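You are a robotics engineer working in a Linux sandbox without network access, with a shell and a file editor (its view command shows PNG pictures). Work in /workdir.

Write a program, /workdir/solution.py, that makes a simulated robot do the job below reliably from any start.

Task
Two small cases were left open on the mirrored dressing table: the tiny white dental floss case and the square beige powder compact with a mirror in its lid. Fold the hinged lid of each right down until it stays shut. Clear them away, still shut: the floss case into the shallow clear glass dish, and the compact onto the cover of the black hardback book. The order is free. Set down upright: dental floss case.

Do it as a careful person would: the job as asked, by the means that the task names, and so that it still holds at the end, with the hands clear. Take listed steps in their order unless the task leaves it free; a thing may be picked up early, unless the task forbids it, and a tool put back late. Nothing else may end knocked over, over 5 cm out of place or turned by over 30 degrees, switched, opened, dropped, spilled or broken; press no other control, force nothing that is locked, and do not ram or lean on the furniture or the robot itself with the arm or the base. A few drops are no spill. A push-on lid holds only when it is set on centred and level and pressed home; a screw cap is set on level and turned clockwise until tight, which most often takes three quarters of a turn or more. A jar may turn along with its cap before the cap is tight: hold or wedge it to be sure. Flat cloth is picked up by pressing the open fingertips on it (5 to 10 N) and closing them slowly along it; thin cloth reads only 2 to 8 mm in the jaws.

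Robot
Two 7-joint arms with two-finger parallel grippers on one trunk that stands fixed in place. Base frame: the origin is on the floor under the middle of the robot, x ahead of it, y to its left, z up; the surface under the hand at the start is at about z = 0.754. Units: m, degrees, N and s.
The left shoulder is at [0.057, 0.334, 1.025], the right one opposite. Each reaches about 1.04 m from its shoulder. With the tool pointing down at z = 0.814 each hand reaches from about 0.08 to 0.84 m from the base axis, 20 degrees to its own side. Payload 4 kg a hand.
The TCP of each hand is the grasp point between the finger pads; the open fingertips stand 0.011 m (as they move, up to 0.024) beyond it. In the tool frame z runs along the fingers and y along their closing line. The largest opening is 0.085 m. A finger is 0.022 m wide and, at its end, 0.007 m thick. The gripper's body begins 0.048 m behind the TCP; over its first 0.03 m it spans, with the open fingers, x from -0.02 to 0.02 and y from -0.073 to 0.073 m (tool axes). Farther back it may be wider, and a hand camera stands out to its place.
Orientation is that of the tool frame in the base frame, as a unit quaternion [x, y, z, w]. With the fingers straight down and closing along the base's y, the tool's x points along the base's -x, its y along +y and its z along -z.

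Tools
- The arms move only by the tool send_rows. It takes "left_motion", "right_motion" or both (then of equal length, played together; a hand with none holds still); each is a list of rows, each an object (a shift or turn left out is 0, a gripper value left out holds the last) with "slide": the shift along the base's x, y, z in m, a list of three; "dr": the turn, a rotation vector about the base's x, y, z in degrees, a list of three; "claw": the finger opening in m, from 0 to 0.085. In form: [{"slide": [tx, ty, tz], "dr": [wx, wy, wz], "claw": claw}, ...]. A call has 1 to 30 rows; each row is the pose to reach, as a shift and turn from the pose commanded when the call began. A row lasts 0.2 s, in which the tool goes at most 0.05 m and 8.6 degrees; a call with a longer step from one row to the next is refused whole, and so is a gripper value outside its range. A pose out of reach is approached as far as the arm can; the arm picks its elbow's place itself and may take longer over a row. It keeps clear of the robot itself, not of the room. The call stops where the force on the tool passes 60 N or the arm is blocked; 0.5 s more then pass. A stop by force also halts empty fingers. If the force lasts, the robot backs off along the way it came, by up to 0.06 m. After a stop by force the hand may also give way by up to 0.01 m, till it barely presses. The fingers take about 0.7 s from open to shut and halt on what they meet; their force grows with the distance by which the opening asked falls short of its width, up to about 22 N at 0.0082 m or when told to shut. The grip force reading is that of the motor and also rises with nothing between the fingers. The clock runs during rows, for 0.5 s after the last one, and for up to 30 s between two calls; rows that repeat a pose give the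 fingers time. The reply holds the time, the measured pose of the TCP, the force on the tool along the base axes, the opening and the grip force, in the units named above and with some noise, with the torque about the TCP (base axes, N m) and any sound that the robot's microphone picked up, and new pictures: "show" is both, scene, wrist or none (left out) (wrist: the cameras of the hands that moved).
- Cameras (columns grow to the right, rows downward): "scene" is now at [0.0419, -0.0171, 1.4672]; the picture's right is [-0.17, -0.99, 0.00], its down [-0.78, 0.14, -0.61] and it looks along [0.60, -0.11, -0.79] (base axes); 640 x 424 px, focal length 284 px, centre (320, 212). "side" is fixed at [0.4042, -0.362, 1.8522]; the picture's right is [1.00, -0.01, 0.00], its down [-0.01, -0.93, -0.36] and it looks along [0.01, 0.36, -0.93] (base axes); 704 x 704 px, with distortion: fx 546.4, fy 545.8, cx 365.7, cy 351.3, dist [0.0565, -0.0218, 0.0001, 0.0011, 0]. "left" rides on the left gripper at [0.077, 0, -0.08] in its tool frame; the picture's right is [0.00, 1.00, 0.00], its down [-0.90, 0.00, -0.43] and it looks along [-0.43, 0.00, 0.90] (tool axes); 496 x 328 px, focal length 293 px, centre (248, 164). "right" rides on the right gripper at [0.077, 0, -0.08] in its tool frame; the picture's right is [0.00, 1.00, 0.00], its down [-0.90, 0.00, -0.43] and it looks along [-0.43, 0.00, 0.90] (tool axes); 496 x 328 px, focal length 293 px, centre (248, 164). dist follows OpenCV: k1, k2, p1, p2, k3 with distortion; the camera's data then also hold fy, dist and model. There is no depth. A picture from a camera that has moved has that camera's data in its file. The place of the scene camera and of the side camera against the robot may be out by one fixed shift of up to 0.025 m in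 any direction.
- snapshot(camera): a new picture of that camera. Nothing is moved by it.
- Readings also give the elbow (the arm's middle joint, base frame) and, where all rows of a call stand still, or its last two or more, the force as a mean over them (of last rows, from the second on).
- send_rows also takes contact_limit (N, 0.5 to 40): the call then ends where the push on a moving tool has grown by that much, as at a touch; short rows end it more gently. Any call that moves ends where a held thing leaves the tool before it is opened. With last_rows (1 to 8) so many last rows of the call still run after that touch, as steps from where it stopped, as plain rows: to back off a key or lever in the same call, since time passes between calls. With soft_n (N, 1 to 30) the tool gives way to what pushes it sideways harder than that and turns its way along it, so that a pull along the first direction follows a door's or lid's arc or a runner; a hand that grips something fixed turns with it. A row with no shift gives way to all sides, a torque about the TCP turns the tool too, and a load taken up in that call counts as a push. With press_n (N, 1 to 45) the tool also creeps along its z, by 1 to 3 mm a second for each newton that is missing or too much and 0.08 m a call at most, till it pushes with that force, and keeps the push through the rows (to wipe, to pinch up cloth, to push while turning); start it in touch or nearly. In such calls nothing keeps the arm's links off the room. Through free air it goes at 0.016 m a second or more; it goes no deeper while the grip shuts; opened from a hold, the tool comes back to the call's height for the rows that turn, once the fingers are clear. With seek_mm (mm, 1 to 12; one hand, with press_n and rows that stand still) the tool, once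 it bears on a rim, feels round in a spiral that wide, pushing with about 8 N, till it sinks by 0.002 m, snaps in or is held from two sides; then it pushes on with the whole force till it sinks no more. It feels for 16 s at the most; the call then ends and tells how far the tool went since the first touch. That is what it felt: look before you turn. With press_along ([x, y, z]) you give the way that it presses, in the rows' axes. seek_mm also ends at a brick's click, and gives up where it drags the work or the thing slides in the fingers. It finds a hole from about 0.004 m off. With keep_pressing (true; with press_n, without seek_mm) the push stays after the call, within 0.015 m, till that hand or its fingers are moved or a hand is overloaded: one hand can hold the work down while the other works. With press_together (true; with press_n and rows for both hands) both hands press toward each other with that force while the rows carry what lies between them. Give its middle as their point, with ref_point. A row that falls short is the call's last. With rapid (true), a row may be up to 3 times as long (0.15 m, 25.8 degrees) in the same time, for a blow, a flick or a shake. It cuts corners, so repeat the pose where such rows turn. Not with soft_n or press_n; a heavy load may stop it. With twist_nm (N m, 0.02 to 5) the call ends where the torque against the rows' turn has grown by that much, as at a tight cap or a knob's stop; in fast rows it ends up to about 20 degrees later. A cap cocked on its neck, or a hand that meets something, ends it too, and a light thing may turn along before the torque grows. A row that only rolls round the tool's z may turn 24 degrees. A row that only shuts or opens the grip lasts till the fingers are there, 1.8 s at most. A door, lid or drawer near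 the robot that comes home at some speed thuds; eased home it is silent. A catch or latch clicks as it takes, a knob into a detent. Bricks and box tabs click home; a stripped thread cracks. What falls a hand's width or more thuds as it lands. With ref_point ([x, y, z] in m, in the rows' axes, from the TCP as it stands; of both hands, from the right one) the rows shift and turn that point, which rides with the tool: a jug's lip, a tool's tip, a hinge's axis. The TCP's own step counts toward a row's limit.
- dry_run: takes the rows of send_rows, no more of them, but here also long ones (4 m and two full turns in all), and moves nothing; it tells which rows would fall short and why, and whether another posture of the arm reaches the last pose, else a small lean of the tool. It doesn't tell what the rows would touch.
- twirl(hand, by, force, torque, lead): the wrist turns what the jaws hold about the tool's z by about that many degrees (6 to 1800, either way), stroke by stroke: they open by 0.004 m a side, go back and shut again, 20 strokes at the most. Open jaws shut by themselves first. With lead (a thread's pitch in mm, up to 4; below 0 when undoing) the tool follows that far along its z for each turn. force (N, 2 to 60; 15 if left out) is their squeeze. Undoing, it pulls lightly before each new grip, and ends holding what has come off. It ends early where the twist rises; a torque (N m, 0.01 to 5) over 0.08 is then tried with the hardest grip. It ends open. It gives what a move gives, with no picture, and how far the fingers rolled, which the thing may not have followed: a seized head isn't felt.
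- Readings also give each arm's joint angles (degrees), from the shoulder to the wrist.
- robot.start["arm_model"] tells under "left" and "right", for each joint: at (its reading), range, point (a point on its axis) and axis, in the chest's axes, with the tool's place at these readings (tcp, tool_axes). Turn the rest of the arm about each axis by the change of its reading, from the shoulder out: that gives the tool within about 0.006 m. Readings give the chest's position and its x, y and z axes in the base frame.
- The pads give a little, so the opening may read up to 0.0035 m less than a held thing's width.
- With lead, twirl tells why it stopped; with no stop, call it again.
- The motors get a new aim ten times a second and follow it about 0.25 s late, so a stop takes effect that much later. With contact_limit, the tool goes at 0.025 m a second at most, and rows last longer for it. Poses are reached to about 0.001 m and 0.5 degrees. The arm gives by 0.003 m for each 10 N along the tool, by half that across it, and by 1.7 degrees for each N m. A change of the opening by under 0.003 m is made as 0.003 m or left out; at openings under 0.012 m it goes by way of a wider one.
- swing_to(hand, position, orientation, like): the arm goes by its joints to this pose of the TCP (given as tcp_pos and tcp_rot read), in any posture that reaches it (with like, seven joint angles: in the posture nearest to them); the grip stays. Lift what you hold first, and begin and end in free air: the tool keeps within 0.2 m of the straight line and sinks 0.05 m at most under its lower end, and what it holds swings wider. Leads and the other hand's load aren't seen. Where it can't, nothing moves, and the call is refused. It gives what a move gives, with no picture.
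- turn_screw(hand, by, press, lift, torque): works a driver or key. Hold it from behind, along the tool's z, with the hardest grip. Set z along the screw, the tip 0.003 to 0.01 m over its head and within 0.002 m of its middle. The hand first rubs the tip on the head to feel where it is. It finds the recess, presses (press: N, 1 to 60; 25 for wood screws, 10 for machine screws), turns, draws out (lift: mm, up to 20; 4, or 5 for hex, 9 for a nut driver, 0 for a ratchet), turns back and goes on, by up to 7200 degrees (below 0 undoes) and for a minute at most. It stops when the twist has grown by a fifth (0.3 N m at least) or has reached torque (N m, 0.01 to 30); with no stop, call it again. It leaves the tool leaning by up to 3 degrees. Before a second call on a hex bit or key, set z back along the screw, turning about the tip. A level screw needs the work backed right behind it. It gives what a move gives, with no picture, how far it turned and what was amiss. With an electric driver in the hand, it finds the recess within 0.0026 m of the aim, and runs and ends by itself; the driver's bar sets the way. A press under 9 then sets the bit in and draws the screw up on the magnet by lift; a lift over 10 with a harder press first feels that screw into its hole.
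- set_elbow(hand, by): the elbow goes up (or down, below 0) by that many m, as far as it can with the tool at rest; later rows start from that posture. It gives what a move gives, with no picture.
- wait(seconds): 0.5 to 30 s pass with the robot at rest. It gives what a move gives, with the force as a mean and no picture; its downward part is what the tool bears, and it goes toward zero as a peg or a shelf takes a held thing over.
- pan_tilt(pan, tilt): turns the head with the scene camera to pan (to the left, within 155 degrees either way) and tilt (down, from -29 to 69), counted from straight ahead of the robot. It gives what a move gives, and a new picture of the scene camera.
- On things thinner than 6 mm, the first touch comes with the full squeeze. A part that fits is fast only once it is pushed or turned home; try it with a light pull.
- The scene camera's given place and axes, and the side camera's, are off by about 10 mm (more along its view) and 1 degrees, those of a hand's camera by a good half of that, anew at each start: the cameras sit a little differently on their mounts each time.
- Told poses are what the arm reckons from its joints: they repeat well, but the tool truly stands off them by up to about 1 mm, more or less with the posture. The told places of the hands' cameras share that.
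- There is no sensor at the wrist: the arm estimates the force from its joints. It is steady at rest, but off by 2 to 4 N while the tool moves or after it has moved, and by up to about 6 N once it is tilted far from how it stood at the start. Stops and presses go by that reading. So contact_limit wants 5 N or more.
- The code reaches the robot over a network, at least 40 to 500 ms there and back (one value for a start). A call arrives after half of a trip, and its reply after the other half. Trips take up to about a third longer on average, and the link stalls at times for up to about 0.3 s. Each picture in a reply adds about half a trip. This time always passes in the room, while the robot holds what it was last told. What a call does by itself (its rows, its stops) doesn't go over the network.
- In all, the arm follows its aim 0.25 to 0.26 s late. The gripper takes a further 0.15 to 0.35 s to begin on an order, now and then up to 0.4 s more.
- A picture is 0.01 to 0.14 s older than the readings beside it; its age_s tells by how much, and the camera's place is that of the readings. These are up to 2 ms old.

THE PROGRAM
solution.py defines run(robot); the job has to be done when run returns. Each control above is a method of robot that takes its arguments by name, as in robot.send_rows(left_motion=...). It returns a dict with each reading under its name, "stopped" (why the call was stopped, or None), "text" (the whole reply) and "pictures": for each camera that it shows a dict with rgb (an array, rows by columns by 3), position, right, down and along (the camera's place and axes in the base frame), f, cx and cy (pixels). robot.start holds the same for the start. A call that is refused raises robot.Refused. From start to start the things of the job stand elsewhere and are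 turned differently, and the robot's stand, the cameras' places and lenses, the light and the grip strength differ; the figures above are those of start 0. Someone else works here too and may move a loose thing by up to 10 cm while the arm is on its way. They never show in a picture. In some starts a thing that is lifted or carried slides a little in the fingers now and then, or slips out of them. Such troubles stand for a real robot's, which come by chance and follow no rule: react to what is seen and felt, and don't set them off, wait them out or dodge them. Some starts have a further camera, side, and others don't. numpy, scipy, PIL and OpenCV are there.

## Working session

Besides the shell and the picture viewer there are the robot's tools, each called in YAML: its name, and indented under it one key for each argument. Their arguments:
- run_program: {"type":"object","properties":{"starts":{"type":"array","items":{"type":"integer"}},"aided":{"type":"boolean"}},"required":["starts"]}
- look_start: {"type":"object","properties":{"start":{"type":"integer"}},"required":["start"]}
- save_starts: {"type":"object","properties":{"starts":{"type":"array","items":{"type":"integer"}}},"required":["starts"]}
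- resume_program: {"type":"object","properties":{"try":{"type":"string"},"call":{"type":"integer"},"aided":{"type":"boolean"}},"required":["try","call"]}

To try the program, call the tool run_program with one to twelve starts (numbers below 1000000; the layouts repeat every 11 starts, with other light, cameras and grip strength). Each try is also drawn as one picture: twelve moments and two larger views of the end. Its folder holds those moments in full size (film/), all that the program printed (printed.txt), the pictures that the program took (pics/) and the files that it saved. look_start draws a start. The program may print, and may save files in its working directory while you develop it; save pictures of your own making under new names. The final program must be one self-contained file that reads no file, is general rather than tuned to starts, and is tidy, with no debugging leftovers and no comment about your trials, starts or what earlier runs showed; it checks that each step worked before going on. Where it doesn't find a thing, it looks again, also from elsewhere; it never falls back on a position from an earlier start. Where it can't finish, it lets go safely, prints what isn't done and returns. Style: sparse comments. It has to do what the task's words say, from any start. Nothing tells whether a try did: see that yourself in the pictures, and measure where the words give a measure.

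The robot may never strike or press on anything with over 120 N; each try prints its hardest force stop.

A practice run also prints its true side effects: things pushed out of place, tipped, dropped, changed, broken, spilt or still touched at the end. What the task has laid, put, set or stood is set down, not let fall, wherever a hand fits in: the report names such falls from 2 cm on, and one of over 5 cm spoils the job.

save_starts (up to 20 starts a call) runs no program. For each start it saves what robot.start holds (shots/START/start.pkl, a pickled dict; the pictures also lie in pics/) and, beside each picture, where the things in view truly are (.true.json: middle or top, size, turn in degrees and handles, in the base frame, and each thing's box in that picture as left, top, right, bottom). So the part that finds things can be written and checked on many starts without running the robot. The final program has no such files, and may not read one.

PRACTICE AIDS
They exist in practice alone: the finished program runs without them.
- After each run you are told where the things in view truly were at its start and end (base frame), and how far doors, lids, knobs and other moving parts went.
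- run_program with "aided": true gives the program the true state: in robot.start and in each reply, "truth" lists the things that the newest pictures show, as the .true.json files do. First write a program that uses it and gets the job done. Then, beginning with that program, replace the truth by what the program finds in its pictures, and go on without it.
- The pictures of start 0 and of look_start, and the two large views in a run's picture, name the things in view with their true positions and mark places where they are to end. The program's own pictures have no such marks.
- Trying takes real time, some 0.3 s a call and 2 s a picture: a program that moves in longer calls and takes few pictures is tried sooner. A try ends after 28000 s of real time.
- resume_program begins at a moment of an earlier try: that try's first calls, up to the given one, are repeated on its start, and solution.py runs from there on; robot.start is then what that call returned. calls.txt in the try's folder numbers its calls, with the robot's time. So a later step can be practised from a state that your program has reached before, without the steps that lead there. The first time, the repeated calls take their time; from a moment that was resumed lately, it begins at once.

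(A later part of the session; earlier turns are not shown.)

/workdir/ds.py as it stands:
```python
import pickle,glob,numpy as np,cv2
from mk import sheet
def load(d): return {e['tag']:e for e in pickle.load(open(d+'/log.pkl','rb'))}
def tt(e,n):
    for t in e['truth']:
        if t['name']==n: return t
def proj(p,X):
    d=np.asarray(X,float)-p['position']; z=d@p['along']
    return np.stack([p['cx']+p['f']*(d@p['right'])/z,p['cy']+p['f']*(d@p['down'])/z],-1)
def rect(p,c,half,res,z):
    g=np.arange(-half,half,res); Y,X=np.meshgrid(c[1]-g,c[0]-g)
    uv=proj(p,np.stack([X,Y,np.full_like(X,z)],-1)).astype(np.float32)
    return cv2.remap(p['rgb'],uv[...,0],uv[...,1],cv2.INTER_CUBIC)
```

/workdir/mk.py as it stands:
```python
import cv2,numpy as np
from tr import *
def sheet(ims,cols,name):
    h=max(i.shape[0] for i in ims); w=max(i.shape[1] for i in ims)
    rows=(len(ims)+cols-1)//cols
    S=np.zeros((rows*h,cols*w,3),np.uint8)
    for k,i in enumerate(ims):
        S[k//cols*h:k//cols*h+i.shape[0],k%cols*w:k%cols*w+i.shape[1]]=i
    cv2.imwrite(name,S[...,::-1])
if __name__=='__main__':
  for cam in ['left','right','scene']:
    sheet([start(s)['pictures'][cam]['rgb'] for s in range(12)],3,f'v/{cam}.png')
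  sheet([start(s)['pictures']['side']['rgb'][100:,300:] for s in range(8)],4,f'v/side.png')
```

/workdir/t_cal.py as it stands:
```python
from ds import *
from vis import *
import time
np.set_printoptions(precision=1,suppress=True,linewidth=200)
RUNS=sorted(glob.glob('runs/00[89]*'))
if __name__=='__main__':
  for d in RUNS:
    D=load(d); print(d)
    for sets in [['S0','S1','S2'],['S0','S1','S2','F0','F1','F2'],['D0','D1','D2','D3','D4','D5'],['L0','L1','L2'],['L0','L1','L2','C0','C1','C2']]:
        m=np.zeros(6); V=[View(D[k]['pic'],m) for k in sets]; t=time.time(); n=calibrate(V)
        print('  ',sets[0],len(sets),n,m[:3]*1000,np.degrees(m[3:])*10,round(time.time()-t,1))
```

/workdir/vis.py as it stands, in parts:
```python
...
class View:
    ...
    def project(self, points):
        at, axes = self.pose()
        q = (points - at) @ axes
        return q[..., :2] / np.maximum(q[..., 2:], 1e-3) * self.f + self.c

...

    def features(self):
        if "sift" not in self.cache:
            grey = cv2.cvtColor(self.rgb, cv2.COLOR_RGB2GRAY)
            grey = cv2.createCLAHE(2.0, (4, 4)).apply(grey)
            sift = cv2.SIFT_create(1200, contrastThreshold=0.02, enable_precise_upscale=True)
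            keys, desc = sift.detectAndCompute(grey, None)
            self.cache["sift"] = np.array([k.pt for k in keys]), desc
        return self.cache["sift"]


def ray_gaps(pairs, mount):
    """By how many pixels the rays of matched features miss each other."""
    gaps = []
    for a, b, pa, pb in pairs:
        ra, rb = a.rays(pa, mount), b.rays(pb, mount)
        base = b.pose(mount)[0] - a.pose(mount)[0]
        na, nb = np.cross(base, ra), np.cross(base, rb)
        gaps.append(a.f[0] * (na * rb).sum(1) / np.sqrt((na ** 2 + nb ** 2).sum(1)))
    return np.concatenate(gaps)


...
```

```bash
cd /workdir; python3 - <<'E'
s=open('vis.py').read()
a=s.index('    def features(self):'); b=s.index('def ray_gaps')
s=s[:a]+'''    def features(self):
        """SIFT features, taken from the picture as it would look from straight above."""
        if "sift" not in self.cache:
            middle = self.told_at + self.told_axes[:, 2] * 0.3 / -self.told_axes[2, 2]
            steps = np.arange(-0.33, 0.33, 0.001)
            plane = middle + np.stack([*np.meshgrid(steps, steps), np.zeros((len(steps),) * 2)], -1)
            uv = self.project(plane).astype(np.float32)
            grey = cv2.createCLAHE(2.0, (4, 4)).apply(cv2.cvtColor(self.rgb, cv2.COLOR_RGB2GRAY))
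            flat = cv2.remap(grey, uv[..., 0], uv[..., 1], cv2.INTER_CUBIC, borderMode=cv2.BORDER_REPLICATE)
            inside = ((uv > 5) & (uv < np.array(grey.shape[::-1]) - 6)).all(-1).astype(np.uint8)
            sift = cv2.SIFT_create(contrastThreshold=0.025, enable_precise_upscale=True)
            spots = sorted({(k.pt, k.size, k.octave) for k in sift.detect(flat, inside)})
            keys, desc = sift.compute(flat, [cv2.KeyPoint(*pt, size, 0, 0, octave) for pt, size, octave in spots])
            offsets = np.array([(*k.pt, 0) for k in keys]).reshape(-1, 3) * 0.001 + [steps[0], steps[0], 0]
            self.cache["sift"] = self.project(middle + offsets), desc
        return self.cache["sift"]


'''+s[b:]
open('vis.py','w').write(s)
E
sed -i "s/for sets in .*/for sets in [['S0','S1','S2'],['S0','S1','S2','F0','F1','F2'],['D0','D1','D2','D3','D4','D5'],['L0','L1','L2'],['L0','L1','L2','C0','C1','C2']]:/" t_cal.py; python3 t_cal.py
```

```text
runs/008_start0
   S0 3 61 [-0.3 -5.6 -5.1] [ 0.4 -6.   1.1] 0.6
   S0 6 542 [ -1.5  -3.9 -12. ] [-0.4 -3.4 -3.2] 1.4
   D0 6 503 [ -1.2  -3.9 -13.9] [-0.5 -3.9 -2.1] 1.4
   L0 3 61 [ 8.9  0.2 -0.2] [-1.4  0.3 -2.5] 0.6
   L0 6 285 [ 9.4 -1.9  4.2] [-4.  -0.6  1.1] 1.5
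runs/008_start1
   S0 3 77 [-2.6  1.   1. ] [ 1.7 -2.1 -0.1] 0.7
   S0 6 620 [-3.6 -1.   3.1] [ 0.2 -0.5 -1.2] 1.9
   D0 6 476 [-4.3 -2.5  1. ] [-1.1 -1.   2.5] 1.8
   L0 3 112 [ 4.4 -2.5 -0.6] [-5.2 -7.1 -7.6] 0.6
   L0 6 652 [ 3.2 -1.8  2. ] [-4.5 -5.8 -7.8] 1.6
runs/008_start2
   S0 3 94 [0.7 3.2 7.8] [-0.8 -4.7 -2.4] 0.6
   S0 6 667 [-0.   2.1  9.2] [-1.4 -3.7 -3.1] 1.3
   D0 6 498 [-0.7  1.6  9.4] [-0.6 -2.9 -2.9] 1.2
   L0 3 83 [-0.9  2.   0.5] [-1.   0.3 -2.2] 0.6
   L0 6 674 [-1.8 -0.5 -8.9] [-3.2  1.2  1.1] 1.7
runs/008_start3
   S0 3 55 [ 3.   1.1 -2.4] [-1.9 -2.9 -4. ] 0.6
   S0 6 431 [ 2.5 -1.8  2.4] [-3.1 -2.8 -4.1] 1.5
   D0 6 417 [ 2.7 -1.3  2.2] [-1.9 -3.3 -1.9] 1.5
   L0 3 63 [-1.6  0.5  0.1] [0.4 3.2 3.3] 0.5
   L0 6 526 [ 1.6  0.4 -5.2] [-1.1  0.9  2.1] 1.3
runs/009_start15
   S0 3 47 [-1.2  5.3 -0.2] [ 1.5  8.  -4. ] 0.5
   S0 6 364 [0.9 2.7 1.5] [-0.2  5.   0.2] 1.4
   D0 6 369 [-2.3  1.9 -0.5] [-1.1  6.4 -2.7] 1.5
   L0 3 134 [ 1.7 -4.6  0.6] [-2.1 -2.7 -6.8] 0.5
   L0 6 654 [ 0.3 -3.8  6.8] [-0.9 -1.1 -8.8] 1.5
runs/009_start16
   S0 3 88 [2.5 3.2 5.3] [ 1.3 -0.1 -0.2] 0.5
   S0 6 849 [ 0.3 -0.1  9.6] [ 0.1  3.1 -5.5] 1.5
   D0 6 526 [0.7 0.1 9.9] [ 0.2  1.9 -2.6] 1.4
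   L0 3 56 [-5.6  0.7 -0.4] [-3.1  3.   2.3] 0.6
   L0 6 477 [-5.3  0.7 -8.2] [-3.1  2.7  2.4] 1.6
runs/009_start17
   S0 3 23 [0. 0. 0.] [0. 0. 0.] 0.6
   S0 6 379 [-5.7 -1.7  9.3] [ 2.4 -4.4 -3.4] 1.3
   D0 6 394 [-5.9 -2.  10.8] [ 2.7 -4.2 -2.5] 1.3
   L0 3 103 [-1.1 -0.5  0.6] [-0.9 -3.5 -2.5] 0.6
   L0 6 518 [-0.5  0.7 -1.5] [-0.1 -4.3 -3.6] 1.7
runs/009_start18
   S0 3 135 [ 2.5 -2.9 -7.9] [ 6.3  3.5 -5.1] 0.7
   S0 6 727 [ 2.9 -2.6 -5.5] [ 7.2  2.3 -3.7] 1.8
   D0 6 352 [ 0.3 -1.3 -5. ] [ 8.3  4.2 -4. ] 1.7
   L0 3 82 [ 0.9 -2.7 -0.1] [ 7.  -4.2 -4.6] 0.6
   L0 6 662 [ 0.3 -2.3 -3. ] [ 7.1 -3.6 -5.6] 1.7
runs/009_start19
   S0 3 67 [-1.2 -2.1  3. ] [-0.1  4.7  2.8] 0.7
   S0 6 612 [ 0.2 -1.6  2.5] [0.3 2.8 4.6] 1.5
   D0 6 587 [-0.1  0.2  4.6] [2.5 2.7 5.7] 1.7
   L0 3 107 [1.1 3.1 1.2] [-4.3 -2.6 -2.3] 0.6
   L0 6 603 [4.2 1.9 1.8] [-4.4 -6.6  3.1] 1.6
runs/009_start21
   S0 3 115 [-0.9 -2.7  0.2] [-0.1  5.4  1.7] 0.6
   S0 6 723 [ 2.5 -3.1  1.7] [0.2 2.3 2.7] 1.6
   D0 6 550 [-1.6 -3.1  0.4] [-0.2  6.6 -2.2] 1.7
   L0 3 93 [-1.4  6.   0.5] [9.  3.  6.1] 0.6
   L0 6 588 [1.1 1.6 9.2] [6.7 0.7 5.1] 1.6
runs/009_start23
   S0 3 103 [ 0.4 -1.9  4.5] [-3.   4.3 -1.6] 0.7
   S0 6 715 [-1.4 -3.5  5.1] [-4.9  6.9 -3.6] 1.7
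   D0 6 640 [ 0.5 -2.4  4.5] [-4.7  5.5 -2.6] 1.6
   L0 3 92 [1.2 3.2 0.9] [-0.9  4.8  2.1] 0.6
   L0 6 618 [2.6 2.2 3.7] [-1.5  3.1  2. ] 1.5
runs/009_start9
   S0 3 68 [-0.7 -0.6 -1.4] [-1.2 -7.2 -0.5] 0.5
   S0 6 311 [-0.6 -0.3 -4.5] [-1.8 -6.6 -1.7] 1.3
   D0 6 427 [-0.   0.5 -3. ] [-1.  -7.8 -1.2] 1.3
   L0 3 94 [-0.3  0.   0.3] [4.1 2.1 0.2] 0.6
   L0 6 341 [-0.6 -0.1  0.4] [4.4 2.  0.1] 1.5
```

```bash
cd /workdir && ls && cat base.py && cat ds.py && cat vis.py && cat t_cal.py
```

```text
base.py
ds.py
e1.py
e2.py
e3.py
e4.py
e5.py
mk.py
pics
runs
sh.py
shots
solution.py
start0
t_cal.py
tr.py
v
vis.py
import numpy as np, cv2, pickle
from scipy.spatial.transform import Rotation as Rot
UP=np.array([0,0,1.])
def down(yaw=0., pitch=0., roll=0.):
    R=Rot.from_euler('z',yaw,degrees=True)*Rot.from_euler('y',pitch,degrees=True)*Rot.from_euler('x',roll,degrees=True)*Rot.from_quat([0,1,0,0])
    return R
class Arm:
    def __init__(s,robot,name,shared):
        s.robot=robot; s.name=name; s.sh=shared
        s.sync(robot.start)
    def sync(s,r):
        s.p=np.array(r[s.name+'_tcp_pos']); s.R=Rot.from_quat(r[s.name+'_tcp_rot'])
    def rows(s,poses,claw=None):
        out=[]
        for p,R in poses:
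            r={'slide':[float(v) for v in p-s.p],'dr':[float(v) for v in (R*s.R.inv()).as_rotvec(degrees=True)]}
            if claw is not None: r['claw']=claw
            out.append(r)
        return out
    def play(s,poses,claw=None,**kw):
        r=s.robot.send_rows(**{s.name+'_motion':s.rows(poses,claw)},**kw)
        s.sh['r']=r
        s.p,s.R=poses[-1]
        e=np.linalg.norm(s.p-r[s.name+'_tcp_pos']); a=np.degrees((s.R.inv()*Rot.from_quat(r[s.name+'_tcp_rot'])).magnitude())
        if r['stopped'] or e>.006 or a>2:
            print('STOP',r['stopped'],round(e,4),round(a,1))
            s.sync(r)
        return r
    def go(s,p=None,R=None,claw=None,step=0.045,hold=0,**kw):
        p=s.p if p is None else np.array(p,float); R=s.R if R is None else R
        rv=(R*s.R.inv()).as_rotvec()
        n=int(max(1,np.ceil(np.linalg.norm(p-s.p)/step),np.ceil(np.degrees(np.linalg.norm(rv))/8)))
        poses=[(s.p+(p-s.p)*k/n,Rot.from_rotvec(rv*k/n)*s.R) for k in range(1,n+1)]+[(p,R)]*hold
        for i in range(0,len(poses),30):
            r=s.play(poses[i:i+30],claw,**kw)
            if r['stopped']: break
        return r
def T(r,name):
    for t in r['truth']:
        if t['name']==name: return t
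def rep(r,hand,body,lid,tag=''):
    b,l=T(r,body),T(r,lid)
    snd=[x for x in r['text'].split('\n') if 'sound' in x.lower() or 'hear' in x.lower()]
    print(tag,'tcp',r[hand+'_tcp_pos'],'F',r[hand+'_wrist_force'],'w',r[hand+'_grip_width'],b and (b['centre'],b['yaw'],b['tilt']),l and l['now'],snd)
STD=('time_s','left_','right_','chest','head pan','left joints','right joints')
def extra(r): return [x for x in r['text'].split('\n') if not x.startswith(STD)], [k for k in r if not k.startswith(STD+('text','pictures','truth','stopped'))]
def rep(r,hand,body,lid,tag=''):
    b,l=T(r,body),T(r,lid)
    print(tag,r[hand+'_tcp_pos'],r[hand+'_wrist_force'],r[hand+'_grip_width'],b and (b['centre'],b['yaw'],b['tilt']),l and l['now'],*[e for e in extra(r) if e])
def tip(w): return np.interp(w,[0,.015,.034,.05,.068,.085],[.0237,.024,.0229,.0207,.0166,.0107])
import pickle,glob,numpy as np,cv2
from mk import sheet
def load(d): return {e['tag']:e for e in pickle.load(open(d+'/log.pkl','rb'))}
def tt(e,n):
    for t in e['truth']:
        if t['name']==n: return t
def proj(p,X):
    d=np.asarray(X,float)-p['position']; z=d@p['along']
    return np.stack([p['cx']+p['f']*(d@p['right'])/z,p['cy']+p['f']*(d@p['down'])/z],-1)
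def rect(p,c,half,res,z):
    g=np.arange(-half,half,res); Y,X=np.meshgrid(c[1]-g,c[0]-g)
    uv=proj(p,np.stack([X,Y,np.full_like(X,z)],-1)).astype(np.float32)
    return cv2.remap(p['rgb'],uv[...,0],uv[...,1],cv2.INTER_CUBIC)
import cv2
import numpy as np
from scipy.optimize import least_squares, minimize
from scipy.spatial.transform import Rotation as Rot

UP = np.array([0.0, 0.0, 1.0])


class View:
    """A hand camera's picture; `mount` is that camera's shared shift and turn error."""

    def __init__(self, pic, mount):
        self.rgb = np.ascontiguousarray(pic["rgb"])
        self.told_at = np.array(pic["position"], float)
        self.told_axes = np.array([pic["right"], pic["down"], pic["along"]], float).T
        self.f = np.array([pic["f"], pic.get("fy", pic["f"])], float)
        self.c = np.array([pic["cx"], pic["cy"]], float) - 0.5
        if "dist" in pic:
            k = np.array([[self.f[0], 0, self.c[0]], [0, self.f[1], self.c[1]], [0, 0, 1]])
            self.rgb = cv2.undistort(self.rgb, k, np.array(pic["dist"], float))
        self.mount = mount
        self.cache = {}

    def pose(self, mount=None):
        m = self.mount if mount is None else mount
        return self.told_at + self.told_axes @ m[:3], self.told_axes @ cv2.Rodrigues(m[3:])[0]

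    def project(self, points):
        at, axes = self.pose()
        q = (points - at) @ axes
        return q[..., :2] / np.maximum(q[..., 2:], 1e-3) * self.f + self.c

    def rays(self, pixels, mount=None):
        d = np.column_stack([(pixels - self.c) / self.f, np.ones(len(pixels))])
        return d / np.linalg.norm(d, axis=1, keepdims=True) @ self.pose(mount)[1].T

    def features(self):
        """SIFT features, taken from the picture as it would look from straight above."""
        if "sift" not in self.cache:
            middle = self.told_at + self.told_axes[:, 2] * 0.3 / -self.told_axes[2, 2]
            steps = np.arange(-0.33, 0.33, 0.001)
            plane = middle + np.stack([*np.meshgrid(steps, steps), np.zeros((len(steps),) * 2)], -1)
            uv = self.project(plane).astype(np.float32)
            grey = cv2.createCLAHE(2.0, (4, 4)).apply(cv2.cvtColor(self.rgb, cv2.COLOR_RGB2GRAY))
            flat = cv2.remap(grey, uv[..., 0], uv[..., 1], cv2.INTER_CUBIC, borderMode=cv2.BORDER_REPLICATE)
            inside = ((uv > 5) & (uv < np.array(grey.shape[::-1]) - 6)).all(-1).astype(np.uint8)
            sift = cv2.SIFT_create(contrastThreshold=0.025, enable_precise_upscale=True)
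            spots = sorted({(k.pt, k.size, k.octave) for k in sift.detect(flat, inside)})
            keys, desc = sift.compute(flat, [cv2.KeyPoint(*pt, size, 0, 0, octave) for pt, size, octave in spots])
            offsets = np.array([(*k.pt, 0) for k in keys]).reshape(-1, 3) * 0.001 + [steps[0], steps[0], 0]
            self.cache["sift"] = self.project(middle + offsets), desc
        return self.cache["sift"]


def ray_gaps(pairs, mount):
    """By how many pixels the rays of matched features miss each other."""
    gaps = []
    for a, b, pa, pb in pairs:
        ra, rb = a.rays(pa, mount), b.rays(pb, mount)
        base = b.pose(mount)[0] - a.pose(mount)[0]
        na, nb = np.cross(base, ra), np.cross(base, rb)
        gaps.append(a.f[0] * (na * rb).sum(1) / np.sqrt((na ** 2 + nb ** 2).sum(1)))
    return np.concatenate(gaps)


def calibrate(views):
    """Fits the camera's mounting error to features seen from several turns of the wrist."""
    mount, pairs = views[0].mount, []
    for i, a in enumerate(views):
        for b in views[:i]:
            (ka, da), (kb, db) = a.features(), b.features()
            if min(len(ka), len(kb)) < 10 or np.linalg.norm(a.told_at - b.told_at) < 0.03:
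                continue
            found = [(m.queryIdx, m.trainIdx) for m, n in cv2.BFMatcher().knnMatch(da, db, k=2) if m.distance < 0.75 * n.distance]
            if not found:
                continue
            pa, pb = ka[[m[0] for m in found]], kb[[m[1] for m in found]]
            keep = (np.abs(ray_gaps([(a, b, pa, pb)], mount)) < 20) & (np.linalg.norm(pa - pb, axis=1) > 3)
            if keep.sum() >= 5:
                pairs.append((a, b, pa[keep], pb[keep]))
    if not pairs:
        return 0
    spread = np.array([0.005] * 3 + [0.01] * 3)
    x = mount / spread
    for scale in (4.0, 1.5, 0.7):
        def residuals(x):
            gaps = ray_gaps(pairs, x * spread) / scale
            return np.concatenate([np.sign(gaps) * np.sqrt(np.log1p(gaps ** 2)), x])
        x = least_squares(residuals, x, max_nfev=15).x
    agree = int((np.abs(ray_gaps(pairs, x * spread)) < 1).sum())
    if agree >= 40:
        mount[:] = x * spread
    return agree
from ds import *
from vis import *
import time
np.set_printoptions(precision=1,suppress=True,linewidth=200)
RUNS=sorted(glob.glob('runs/00[89]*'))
if __name__=='__main__':
  for d in RUNS:
    D=load(d); print(d)
    for sets in [['S0','S1','S2'],['S0','S1','S2','F0','F1','F2'],['D0','D1','D2','D3','D4','D5'],['L0','L1','L2'],['L0','L1','L2','C0','C1','C2']]:
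        m=np.zeros(6); V=[View(D[k]['pic'],m) for k in sets]; t=time.time(); n=calibrate(V)
        print('  ',sets[0],len(sets),n,m[:3]*1000,np.degrees(m[3:])*10,round(time.time()-t,1))
```

```bash
cd /workdir && cat e3.py && cat e4.py && cat e5.py && cat tr.py mk.py sh.py
```

```text
def tip(w): return np.interp(w,[0,.015,.034,.05,.068,.085],[.0237,.024,.0229,.0207,.0166,.0107])
def run(robot):
    sh={}
    L=Arm(robot,'left',sh); Rr=Arm(robot,'right',sh)
    st=robot.start
    N=('right','dental floss case','floss case lid')
    fl=T(st,'floss case lid'); f=np.array(T(st,'dental floss case')['centre'])
    yaw=T(st,'dental floss case')['yaw']
    fr=np.array([np.sin(np.radians(yaw)),-np.cos(np.radians(yaw)),0])
    piv=np.array(fl['pivot']); ax=np.cross(UP,fr)
    R=down(yaw-90)
    if abs(yaw-94)<2:
        p=piv-fr*(.0175+.011+.002)+UP*(.002+.024)
        Rr.go(p+UP*.05,R,claw=0); r=Rr.go(p,show='wrist'); rep(r,*N)
        for du,dz in [(3,1),(2,3),(2,3),(2,3),(3,3),(3,2),(3,1),(3,1),(3,0),(3,0),(3,0),(3,0),(3,0)]:
            r=Rr.go(Rr.p+fr*du/1000+UP*dz/1000,step=.001,show='wrist'); rep(r,*N,(du,dz))
        r=Rr.go(Rr.p-fr*.015+UP*.02,show='wrist'); rep(r,*N,'back')
        return
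    for a0,a1 in [(-25,25),(-25,25)]:
        now=T(sh.get('r',st),'floss case lid')['now']; piv=np.array(T(sh.get('r',st),'floss case lid')['pivot'])
        R0=Rot.from_rotvec(ax*np.radians(a0))*R
        # tip middle relative to the hinge
        d=-R0.apply([0,0,1])
        t=piv+d*.008+Rot.from_rotvec(ax*np.radians(a0)).apply(fr)*(-.003 if now>80 else .003)
        p=t+d*tip(.034)
        Rr.go(p+UP*.04,R0,claw=.05); Rr.go(p); r=Rr.go(claw=0.0,hold=2,show='wrist'); rep(r,*N,'grip')
        p0=Rr.p.copy()
        for a in range(10,a1-a0+1,10):
            poses=[]
            for b in (a-6.6,a-3.3,a):
                Q=Rot.from_rotvec(ax*np.radians(b)); poses.append((piv+Q.apply(p0-piv)-UP*.0005+fr*b*.00003,Q*R0))
            r=Rr.play(poses,show='wrist'); rep(r,*N,a)
        r=Rr.go(claw=.05,hold=1,show='wrist'); rep(r,*N,'open')
        r=Rr.go(Rr.p+UP*.03,show='wrist'); rep(r,*N,'up')
    c=np.array(T(r,'dental floss case')['centre'])
    Rr.go(c+UP*.07,R,claw=0,hold=2)
    r=Rr.go(c+UP*.035,contact_limit=8,step=.002,show='wrist'); rep(r,*N,'press'); print(r['text'][-400:])
    r=Rr.go(c+UP*.09,show='wrist'); rep(r,*N,'up')
def run(robot):
    sh={}
    L=Arm(robot,'left',sh); st=robot.start
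    N=('left','powder compact','powder compact lid')
    cl=T(st,'powder compact lid'); yaw=T(st,'powder compact')['yaw']
    fr=np.array([np.cos(np.radians(yaw)),np.sin(np.radians(yaw)),0]); piv=np.array(cl['pivot']); ax=np.cross(UP,fr)
    R=down(yaw-180)
    def at(th,rad=.058,off=.008):
        t=np.radians(th); u=fr*np.cos(t)+UP*np.sin(t); n=-fr*np.sin(t)+UP*np.cos(t)
        return piv+u*rad+n*off-fr*.011+UP*.024
    L.go(at(106)+UP*.1,R,claw=0); r=L.go(at(106),show='wrist'); rep(r,*N)
    for th in [80,60,40,30,20,10]:
        r=L.go(at(th),step=.005,show='wrist'); rep(r,*N,th)
    r=L.go(L.p+UP*.02,show='wrist'); rep(r,*N,'up')
    for lim in (5,10):
        r=L.go(piv+fr*.05+UP*.02,contact_limit=lim,step=.002,show='wrist'); rep(r,*N,'press')
        r=L.go(L.p+UP*.02,show='wrist'); rep(r,*N,'up')
    c=np.array(T(r,'powder compact')['centre'])
    L.go(c+UP*.1,claw=.085,hold=2,show='wrist')
    L.go([c[0],c[1],.803+.0166]); r=L.go(claw=0,hold=1,show='wrist'); rep(r,*N,'grip'); print(r['left_gripper_force'])
    r=L.go(L.p+UP*.03,show='wrist'); rep(r,*N,'lift')
    r=L.go(L.p-UP*.035,contact_limit=6,step=.003,show='wrist'); rep(r,*N,'down')
    r=L.go(claw=.085,hold=1,show='wrist'); rep(r,*N,'open')
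    r=L.go(L.p+UP*.12,show='wrist'); rep(r,*N,'up')
    print(robot.dry_run(left_motion=[{'slide':[.35,0,0]}]))
    print(robot.dry_run(left_motion=[{'slide':[.05,0,0]}]))
LOG=[]
HOME={'left':([.42,.32,1.08],30,[-30,18,-50,88,15,83,130]),'right':([.42,-.22,1.08],-30,[-25,20,-62,88,17,85,112])}
def look(a,tgt,dist,yaw,pitch,tag):
    R=down(yaw,pitch)
    along=R.apply([-.43,0,.9]); cam=np.array(tgt)-along*dist
    p=cam-R.apply([.077,0,-.08])
    r=a.go(p,R,show='wrist',hold=1)
    LOG.append(dict(tag=tag,hand=a.name,pic=r['pictures'][a.name],truth=r['truth'],pos=r[a.name+'_tcp_pos'],rot=r[a.name+'_tcp_rot'],q=r[a.name+'_joint angles'],t=r['time_s']))
    print(tag,[round(v) for v in r[a.name+'_joint angles']],file=F)
    for t in r['truth']: K[t['name']]=t
    return r
K={}
def run(robot):
    global F
    F=open('log.txt','w')
    sh={}
    L=Arm(robot,'left',sh); Rr=Arm(robot,'right',sh)
    for t in robot.start['truth']: K[t['name']]=t
    for a in (L,Rr):
        p,yaw,q=HOME[a.name]
        a.go([min(a.p[0],.45),a.p[1],max(a.p[2],1.08)])
        try:
            r=robot.swing_to(hand=a.name,position=p,orientation=list(down(yaw).as_quat()),like=q); a.sync(r)
            print(a.name,[round(v) for v in robot.start[a.name+'_joint angles']],[round(v) for v in r[a.name+'_joint angles']],r['time_s'],r['stopped'],file=F)
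        except robot.Refused as e: print('refused',e)
    look(Rr,[.54,-.10,.77],.36,0,0,'S0')
    look(Rr,[.54,-.22,.77],.36,-40,12,'S1')
    look(Rr,[.54,-.20,.77],.36,-95,0,'S2')
    f=np.array(K['dental floss case']['centre'])+UP*.01
    look(Rr,f,.2,-95,8,'F0')
    f=np.array(K['dental floss case']['centre'])+UP*.01
    look(Rr,f,.19,-45,22,'F1')
    look(Rr,f,.2,0,8,'F2')
    yaw=(K['dental floss case']['yaw']-90+150)%180-150
    look(Rr,f,.165,yaw,0,'F3')
    Rr.go(Rr.p+UP*.15)
    look(Rr,[.55,-.44,.81],.34,-90,0,'D0')
    look(Rr,[.55,-.44,.81],.34,-45,8,'D1')
    look(Rr,[.55,-.44,.81],.34,0,0,'D2')
    d=np.array(K['crystal dish']['centre'])
    look(Rr,d,.23,0,10,'D3')
    look(Rr,d,.23,-45,15,'D4')
    look(Rr,d,.23,-90,10,'D5')
    look(L,[.54,.35,.81],.36,0,0,'L0')
    look(L,[.58,.35,.81],.36,45,10,'L1')
    look(L,[.56,.35,.81],.36,95,0,'L2')
    c=np.array(K['powder compact']['centre'])+UP*.02
    look(L,c,.25,90,8,'C0')
    c=np.array(K['powder compact']['centre'])+UP*.02
    look(L,c,.25,45,18,'C1')
    look(L,c,.25,0,5,'C2')
    L.go(L.p+UP*.1)
    b=np.array(K['black hardback book']['centre'])
    look(L,b,.3,10,-10,'B0')
    look(L,b,.3,45,-10,'B1')
    pickle.dump(LOG,open('log.pkl','wb')); F.close()
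import json,glob,pickle,sys
def truth(s):
    T={}
    for f in sorted(glob.glob(f'shots/{s}/pics/*.true.json')):
        cam=f.split('_')[-1].split('.')[0]
        for t in json.load(open(f))['things']:
            T.setdefault(t['name'],dict(t,cams=[]))['cams'].append(cam)
    return T
def start(s): return pickle.load(open(f'shots/{s}/start.pkl','rb'))
if __name__=='__main__':
  for s in range(20):
    T=truth(s); d=start(s)
    print('---',s,list(d['pictures']),d['left_tcp_pos'],d['right_tcp_pos'],d['head pan, tilt'],d['chest position'])
    for n in ['dental floss case','floss case lid','powder compact','powder compact lid','crystal dish','black hardback book','splash mask bottle']:
        t=T.get(n)
        if t: print('  ',n,{k:v for k,v in t.items() if k not in('name','box','moves','tilt')})
        else: print('  ',n,'NOT SEEN')
import cv2,numpy as np
from tr import *
def sheet(ims,cols,name):
    h=max(i.shape[0] for i in ims); w=max(i.shape[1] for i in ims)
    rows=(len(ims)+cols-1)//cols
    S=np.zeros((rows*h,cols*w,3),np.uint8)
    for k,i in enumerate(ims):
        S[k//cols*h:k//cols*h+i.shape[0],k%cols*w:k%cols*w+i.shape[1]]=i
    cv2.imwrite(name,S[...,::-1])
if __name__=='__main__':
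  for cam in ['left','right','scene']:
    sheet([start(s)['pictures'][cam]['rgb'] for s in range(12)],3,f'v/{cam}.png')
  sheet([start(s)['pictures']['side']['rgb'][100:,300:] for s in range(8)],4,f'v/side.png')
import sys,glob,cv2,numpy as np
from mk import sheet
# usage: sh.py out cols scale files...
out,cols,sc=sys.argv[1],int(sys.argv[2]),float(sys.argv[3])
ims=[]
for f in sys.argv[4:]:
    i=cv2.imread(f); i=cv2.resize(i,None,fx=sc,fy=sc,interpolation=cv2.INTER_CUBIC if sc>1 else cv2.INTER_AREA)
    cv2.putText(i,f.split('/')[-1][:-4],(2,12),0,.45,(0,255,255),1)
    ims.append(i[...,::-1])
sheet(ims,cols,out)
```

```bash
cd /workdir && cat > t_show.py <<'E'
from ds import *
import sys
from t_cal import RUNS
tags=sys.argv[2].split(',')
idx=[int(i) for i in sys.argv[3].split(',')]
ims=[]
for i in idx:
    D=load(RUNS[i])
    for t in tags:
        im=D[t]['pic']['rgb'].copy(); cv2.putText(im,f'{i}{t}',(2,14),0,.5,(255,255,0),1); ims.append(im)
sheet(ims,len(tags) if len(tags)<=4 else 3,sys.argv[1])
E
python3 t_show.py v/a.png S0,S1,S2 0,1,2,3; python3 t_show.py v/b.png F0,F1,F2,F3 0,1,2,3; python3 -c "
from ds import *
from t_cal import RUNS
print(RUNS)
D=load(RUNS[0])
for t in D['F0']['truth']: print(t)
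print(D['F0']['pic'].keys())
"
```

```text
['runs/008_start0', 'runs/008_start1', 'runs/008_start2', 'runs/008_start3', 'runs/009_start15', 'runs/009_start16', 'runs/009_start17', 'runs/009_start18', 'runs/009_start19', 'runs/009_start21', 'runs/009_start23', 'runs/009_start9']
{'name': 'floss case lid', 'centre': [0.475, -0.16, 0.781], 'handles': [[0.473, -0.16, 0.789]], 'moves': 'turns', 'axis': [0.33, -0.94, 0.0], 'pivot': [0.484, -0.157, 0.775], 'now': 100.7, 'shut_open': [0.0, 115.0]}
{'name': 'powder compact lid', 'centre': [0.495, 0.336, 0.845], 'handles': [[0.501, 0.333, 0.881]], 'moves': 'turns', 'axis': [0.42, 0.91, 0.0], 'pivot': [0.487, 0.34, 0.811], 'now': 100.0, 'shut_open': [0.0, 125.0]}
{'name': 'dental floss case', 'centre': [0.491, -0.154, 0.767], 'size': [0.034, 0.015, 0.027], 'yaw': 109.0, 'tilt': 0, 'foot_top_z': [0.754, 0.781]}
{'name': 'crystal dish', 'centre': [0.57, -0.428, 0.816], 'size': [0.088, 0.086, 0.031], 'yaw': 104.0, 'tilt': 0, 'foot_top_z': [0.8, 0.831]}
{'name': 'powder compact', 'centre': [0.456, 0.354, 0.805], 'size': [0.068, 0.068, 0.011], 'yaw': 155.0, 'tilt': 0, 'foot_top_z': [0.8, 0.811]}
{'name': 'black hardback book', 'centre': [0.736, 0.339, 0.878], 'size': [0.139, 0.2, 0.013], 'yaw': 180.0, 'tilt': 0, 'foot_top_z': [0.872, 0.885]}
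{'name': 'torn-off sachet strip', 'centre': [0.557, -0.114, 0.754], 'corners': [[0.497, -0.135, 0.754], [0.62, -0.113, 0.754], [0.617, -0.094, 0.754], [0.493, -0.115, 0.754]], 'top_z': 0.754, 'own_corners': [[0.604, -0.094, 0.754], [0.499, -0.112, 0.754], [0.497, -0.135, 0.754], [0.62, -0.113, 0.754]], 'lies_open': 1.0}
{'name': 'used backing paper', 'centre': [0.544, 0.001, 0.763], 'corners': [[0.51, -0.048, 0.761], [0.604, -0.058, 0.761], [0.586, 0.066, 0.762], [0.481, 0.043, 0.764]], 'top_z': 0.767, 'own_corners': [[0.481, 0.043, 0.764], [0.495, 0.045, 0.764], [0.533, -0.051, 0.765], [0.518, -0.053, 0.761]], 'lies_open': 0.58}
{'name': 'torn mask sachet', 'centre': [0.52, 0.005, 0.758], 'corners': [[0.59, -0.06, 0.757], [0.594, 0.065, 0.757], [0.453, 0.069, 0.76], [0.447, -0.055, 0.759]], 'top_z': 0.764, 'own_corners': [[0.59, -0.06, 0.757], [0.594, 0.065, 0.757], [0.453, 0.069, 0.76], [0.447, -0.055, 0.759]], 'lies_open': 1.0}
{'name': 'bottle cap', 'centre': [0.585, 0.28, 0.932], 'size': [0.025, 0.025, 0.03], 'yaw': -150.0, 'tilt': 0, 'foot_top_z': [0.917, 0.947]}
{'name': 'wooden incense holder', 'centre': [0.662, -0.247, 0.763], 'size': [0.253, 0.034, 0.017], 'yaw': -177.0, 'tilt': 2, 'foot_top_z': [0.754, 0.772]}
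{'name': 'dressing table wide drawer', 'centre': [0.569, -0.077, 0.662], 'handles': [[0.415, -0.077, 0.639]], 'moves': 'slides', 'axis': [-1.0, 0.0, 0.0], 'now': 0.0, 'shut_open': [0.0, 0.257]}
{'name': 'lower mask half', 'centre': [0.711, -0.129, 0.755], 'corners': [[0.739, -0.239, 0.755], [0.762, -0.027, 0.755], [0.696, -0.047, 0.755], [0.68, -0.206, 0.755]], 'top_z': 0.755, 'own_corners': [[0.675, -0.07, 0.755], [0.664, -0.178, 0.755], [0.739, -0.239, 0.755], [0.762, -0.027, 0.755]], 'lies_open': 1.0}
{'name': 'flower stopper', 'centre': [0.691, 0.016, 0.851], 'size': [0.074, 0.061, 0.057], 'yaw': -128.0, 'tilt': 0, 'foot_top_z': [0.822, 0.879]}
{'name': 'splash mask bottle', 'centre': [0.585, 0.28, 0.867], 'size': [0.044, 0.044, 0.134], 'yaw': -150.0, 'tilt': 0, 'foot_top_z': [0.8, 0.934]}
{'name': 'perfume bottle', 'centre': [0.694, 0.017, 0.795], 'size': [0.04, 0.026, 0.082], 'yaw': -128.0, 'tilt': 0, 'foot_top_z': [0.754, 0.836]}
dict_keys(['position', 'right', 'down', 'along', 'f', 'cx', 'cy', 'age_s', 'rgb'])
```

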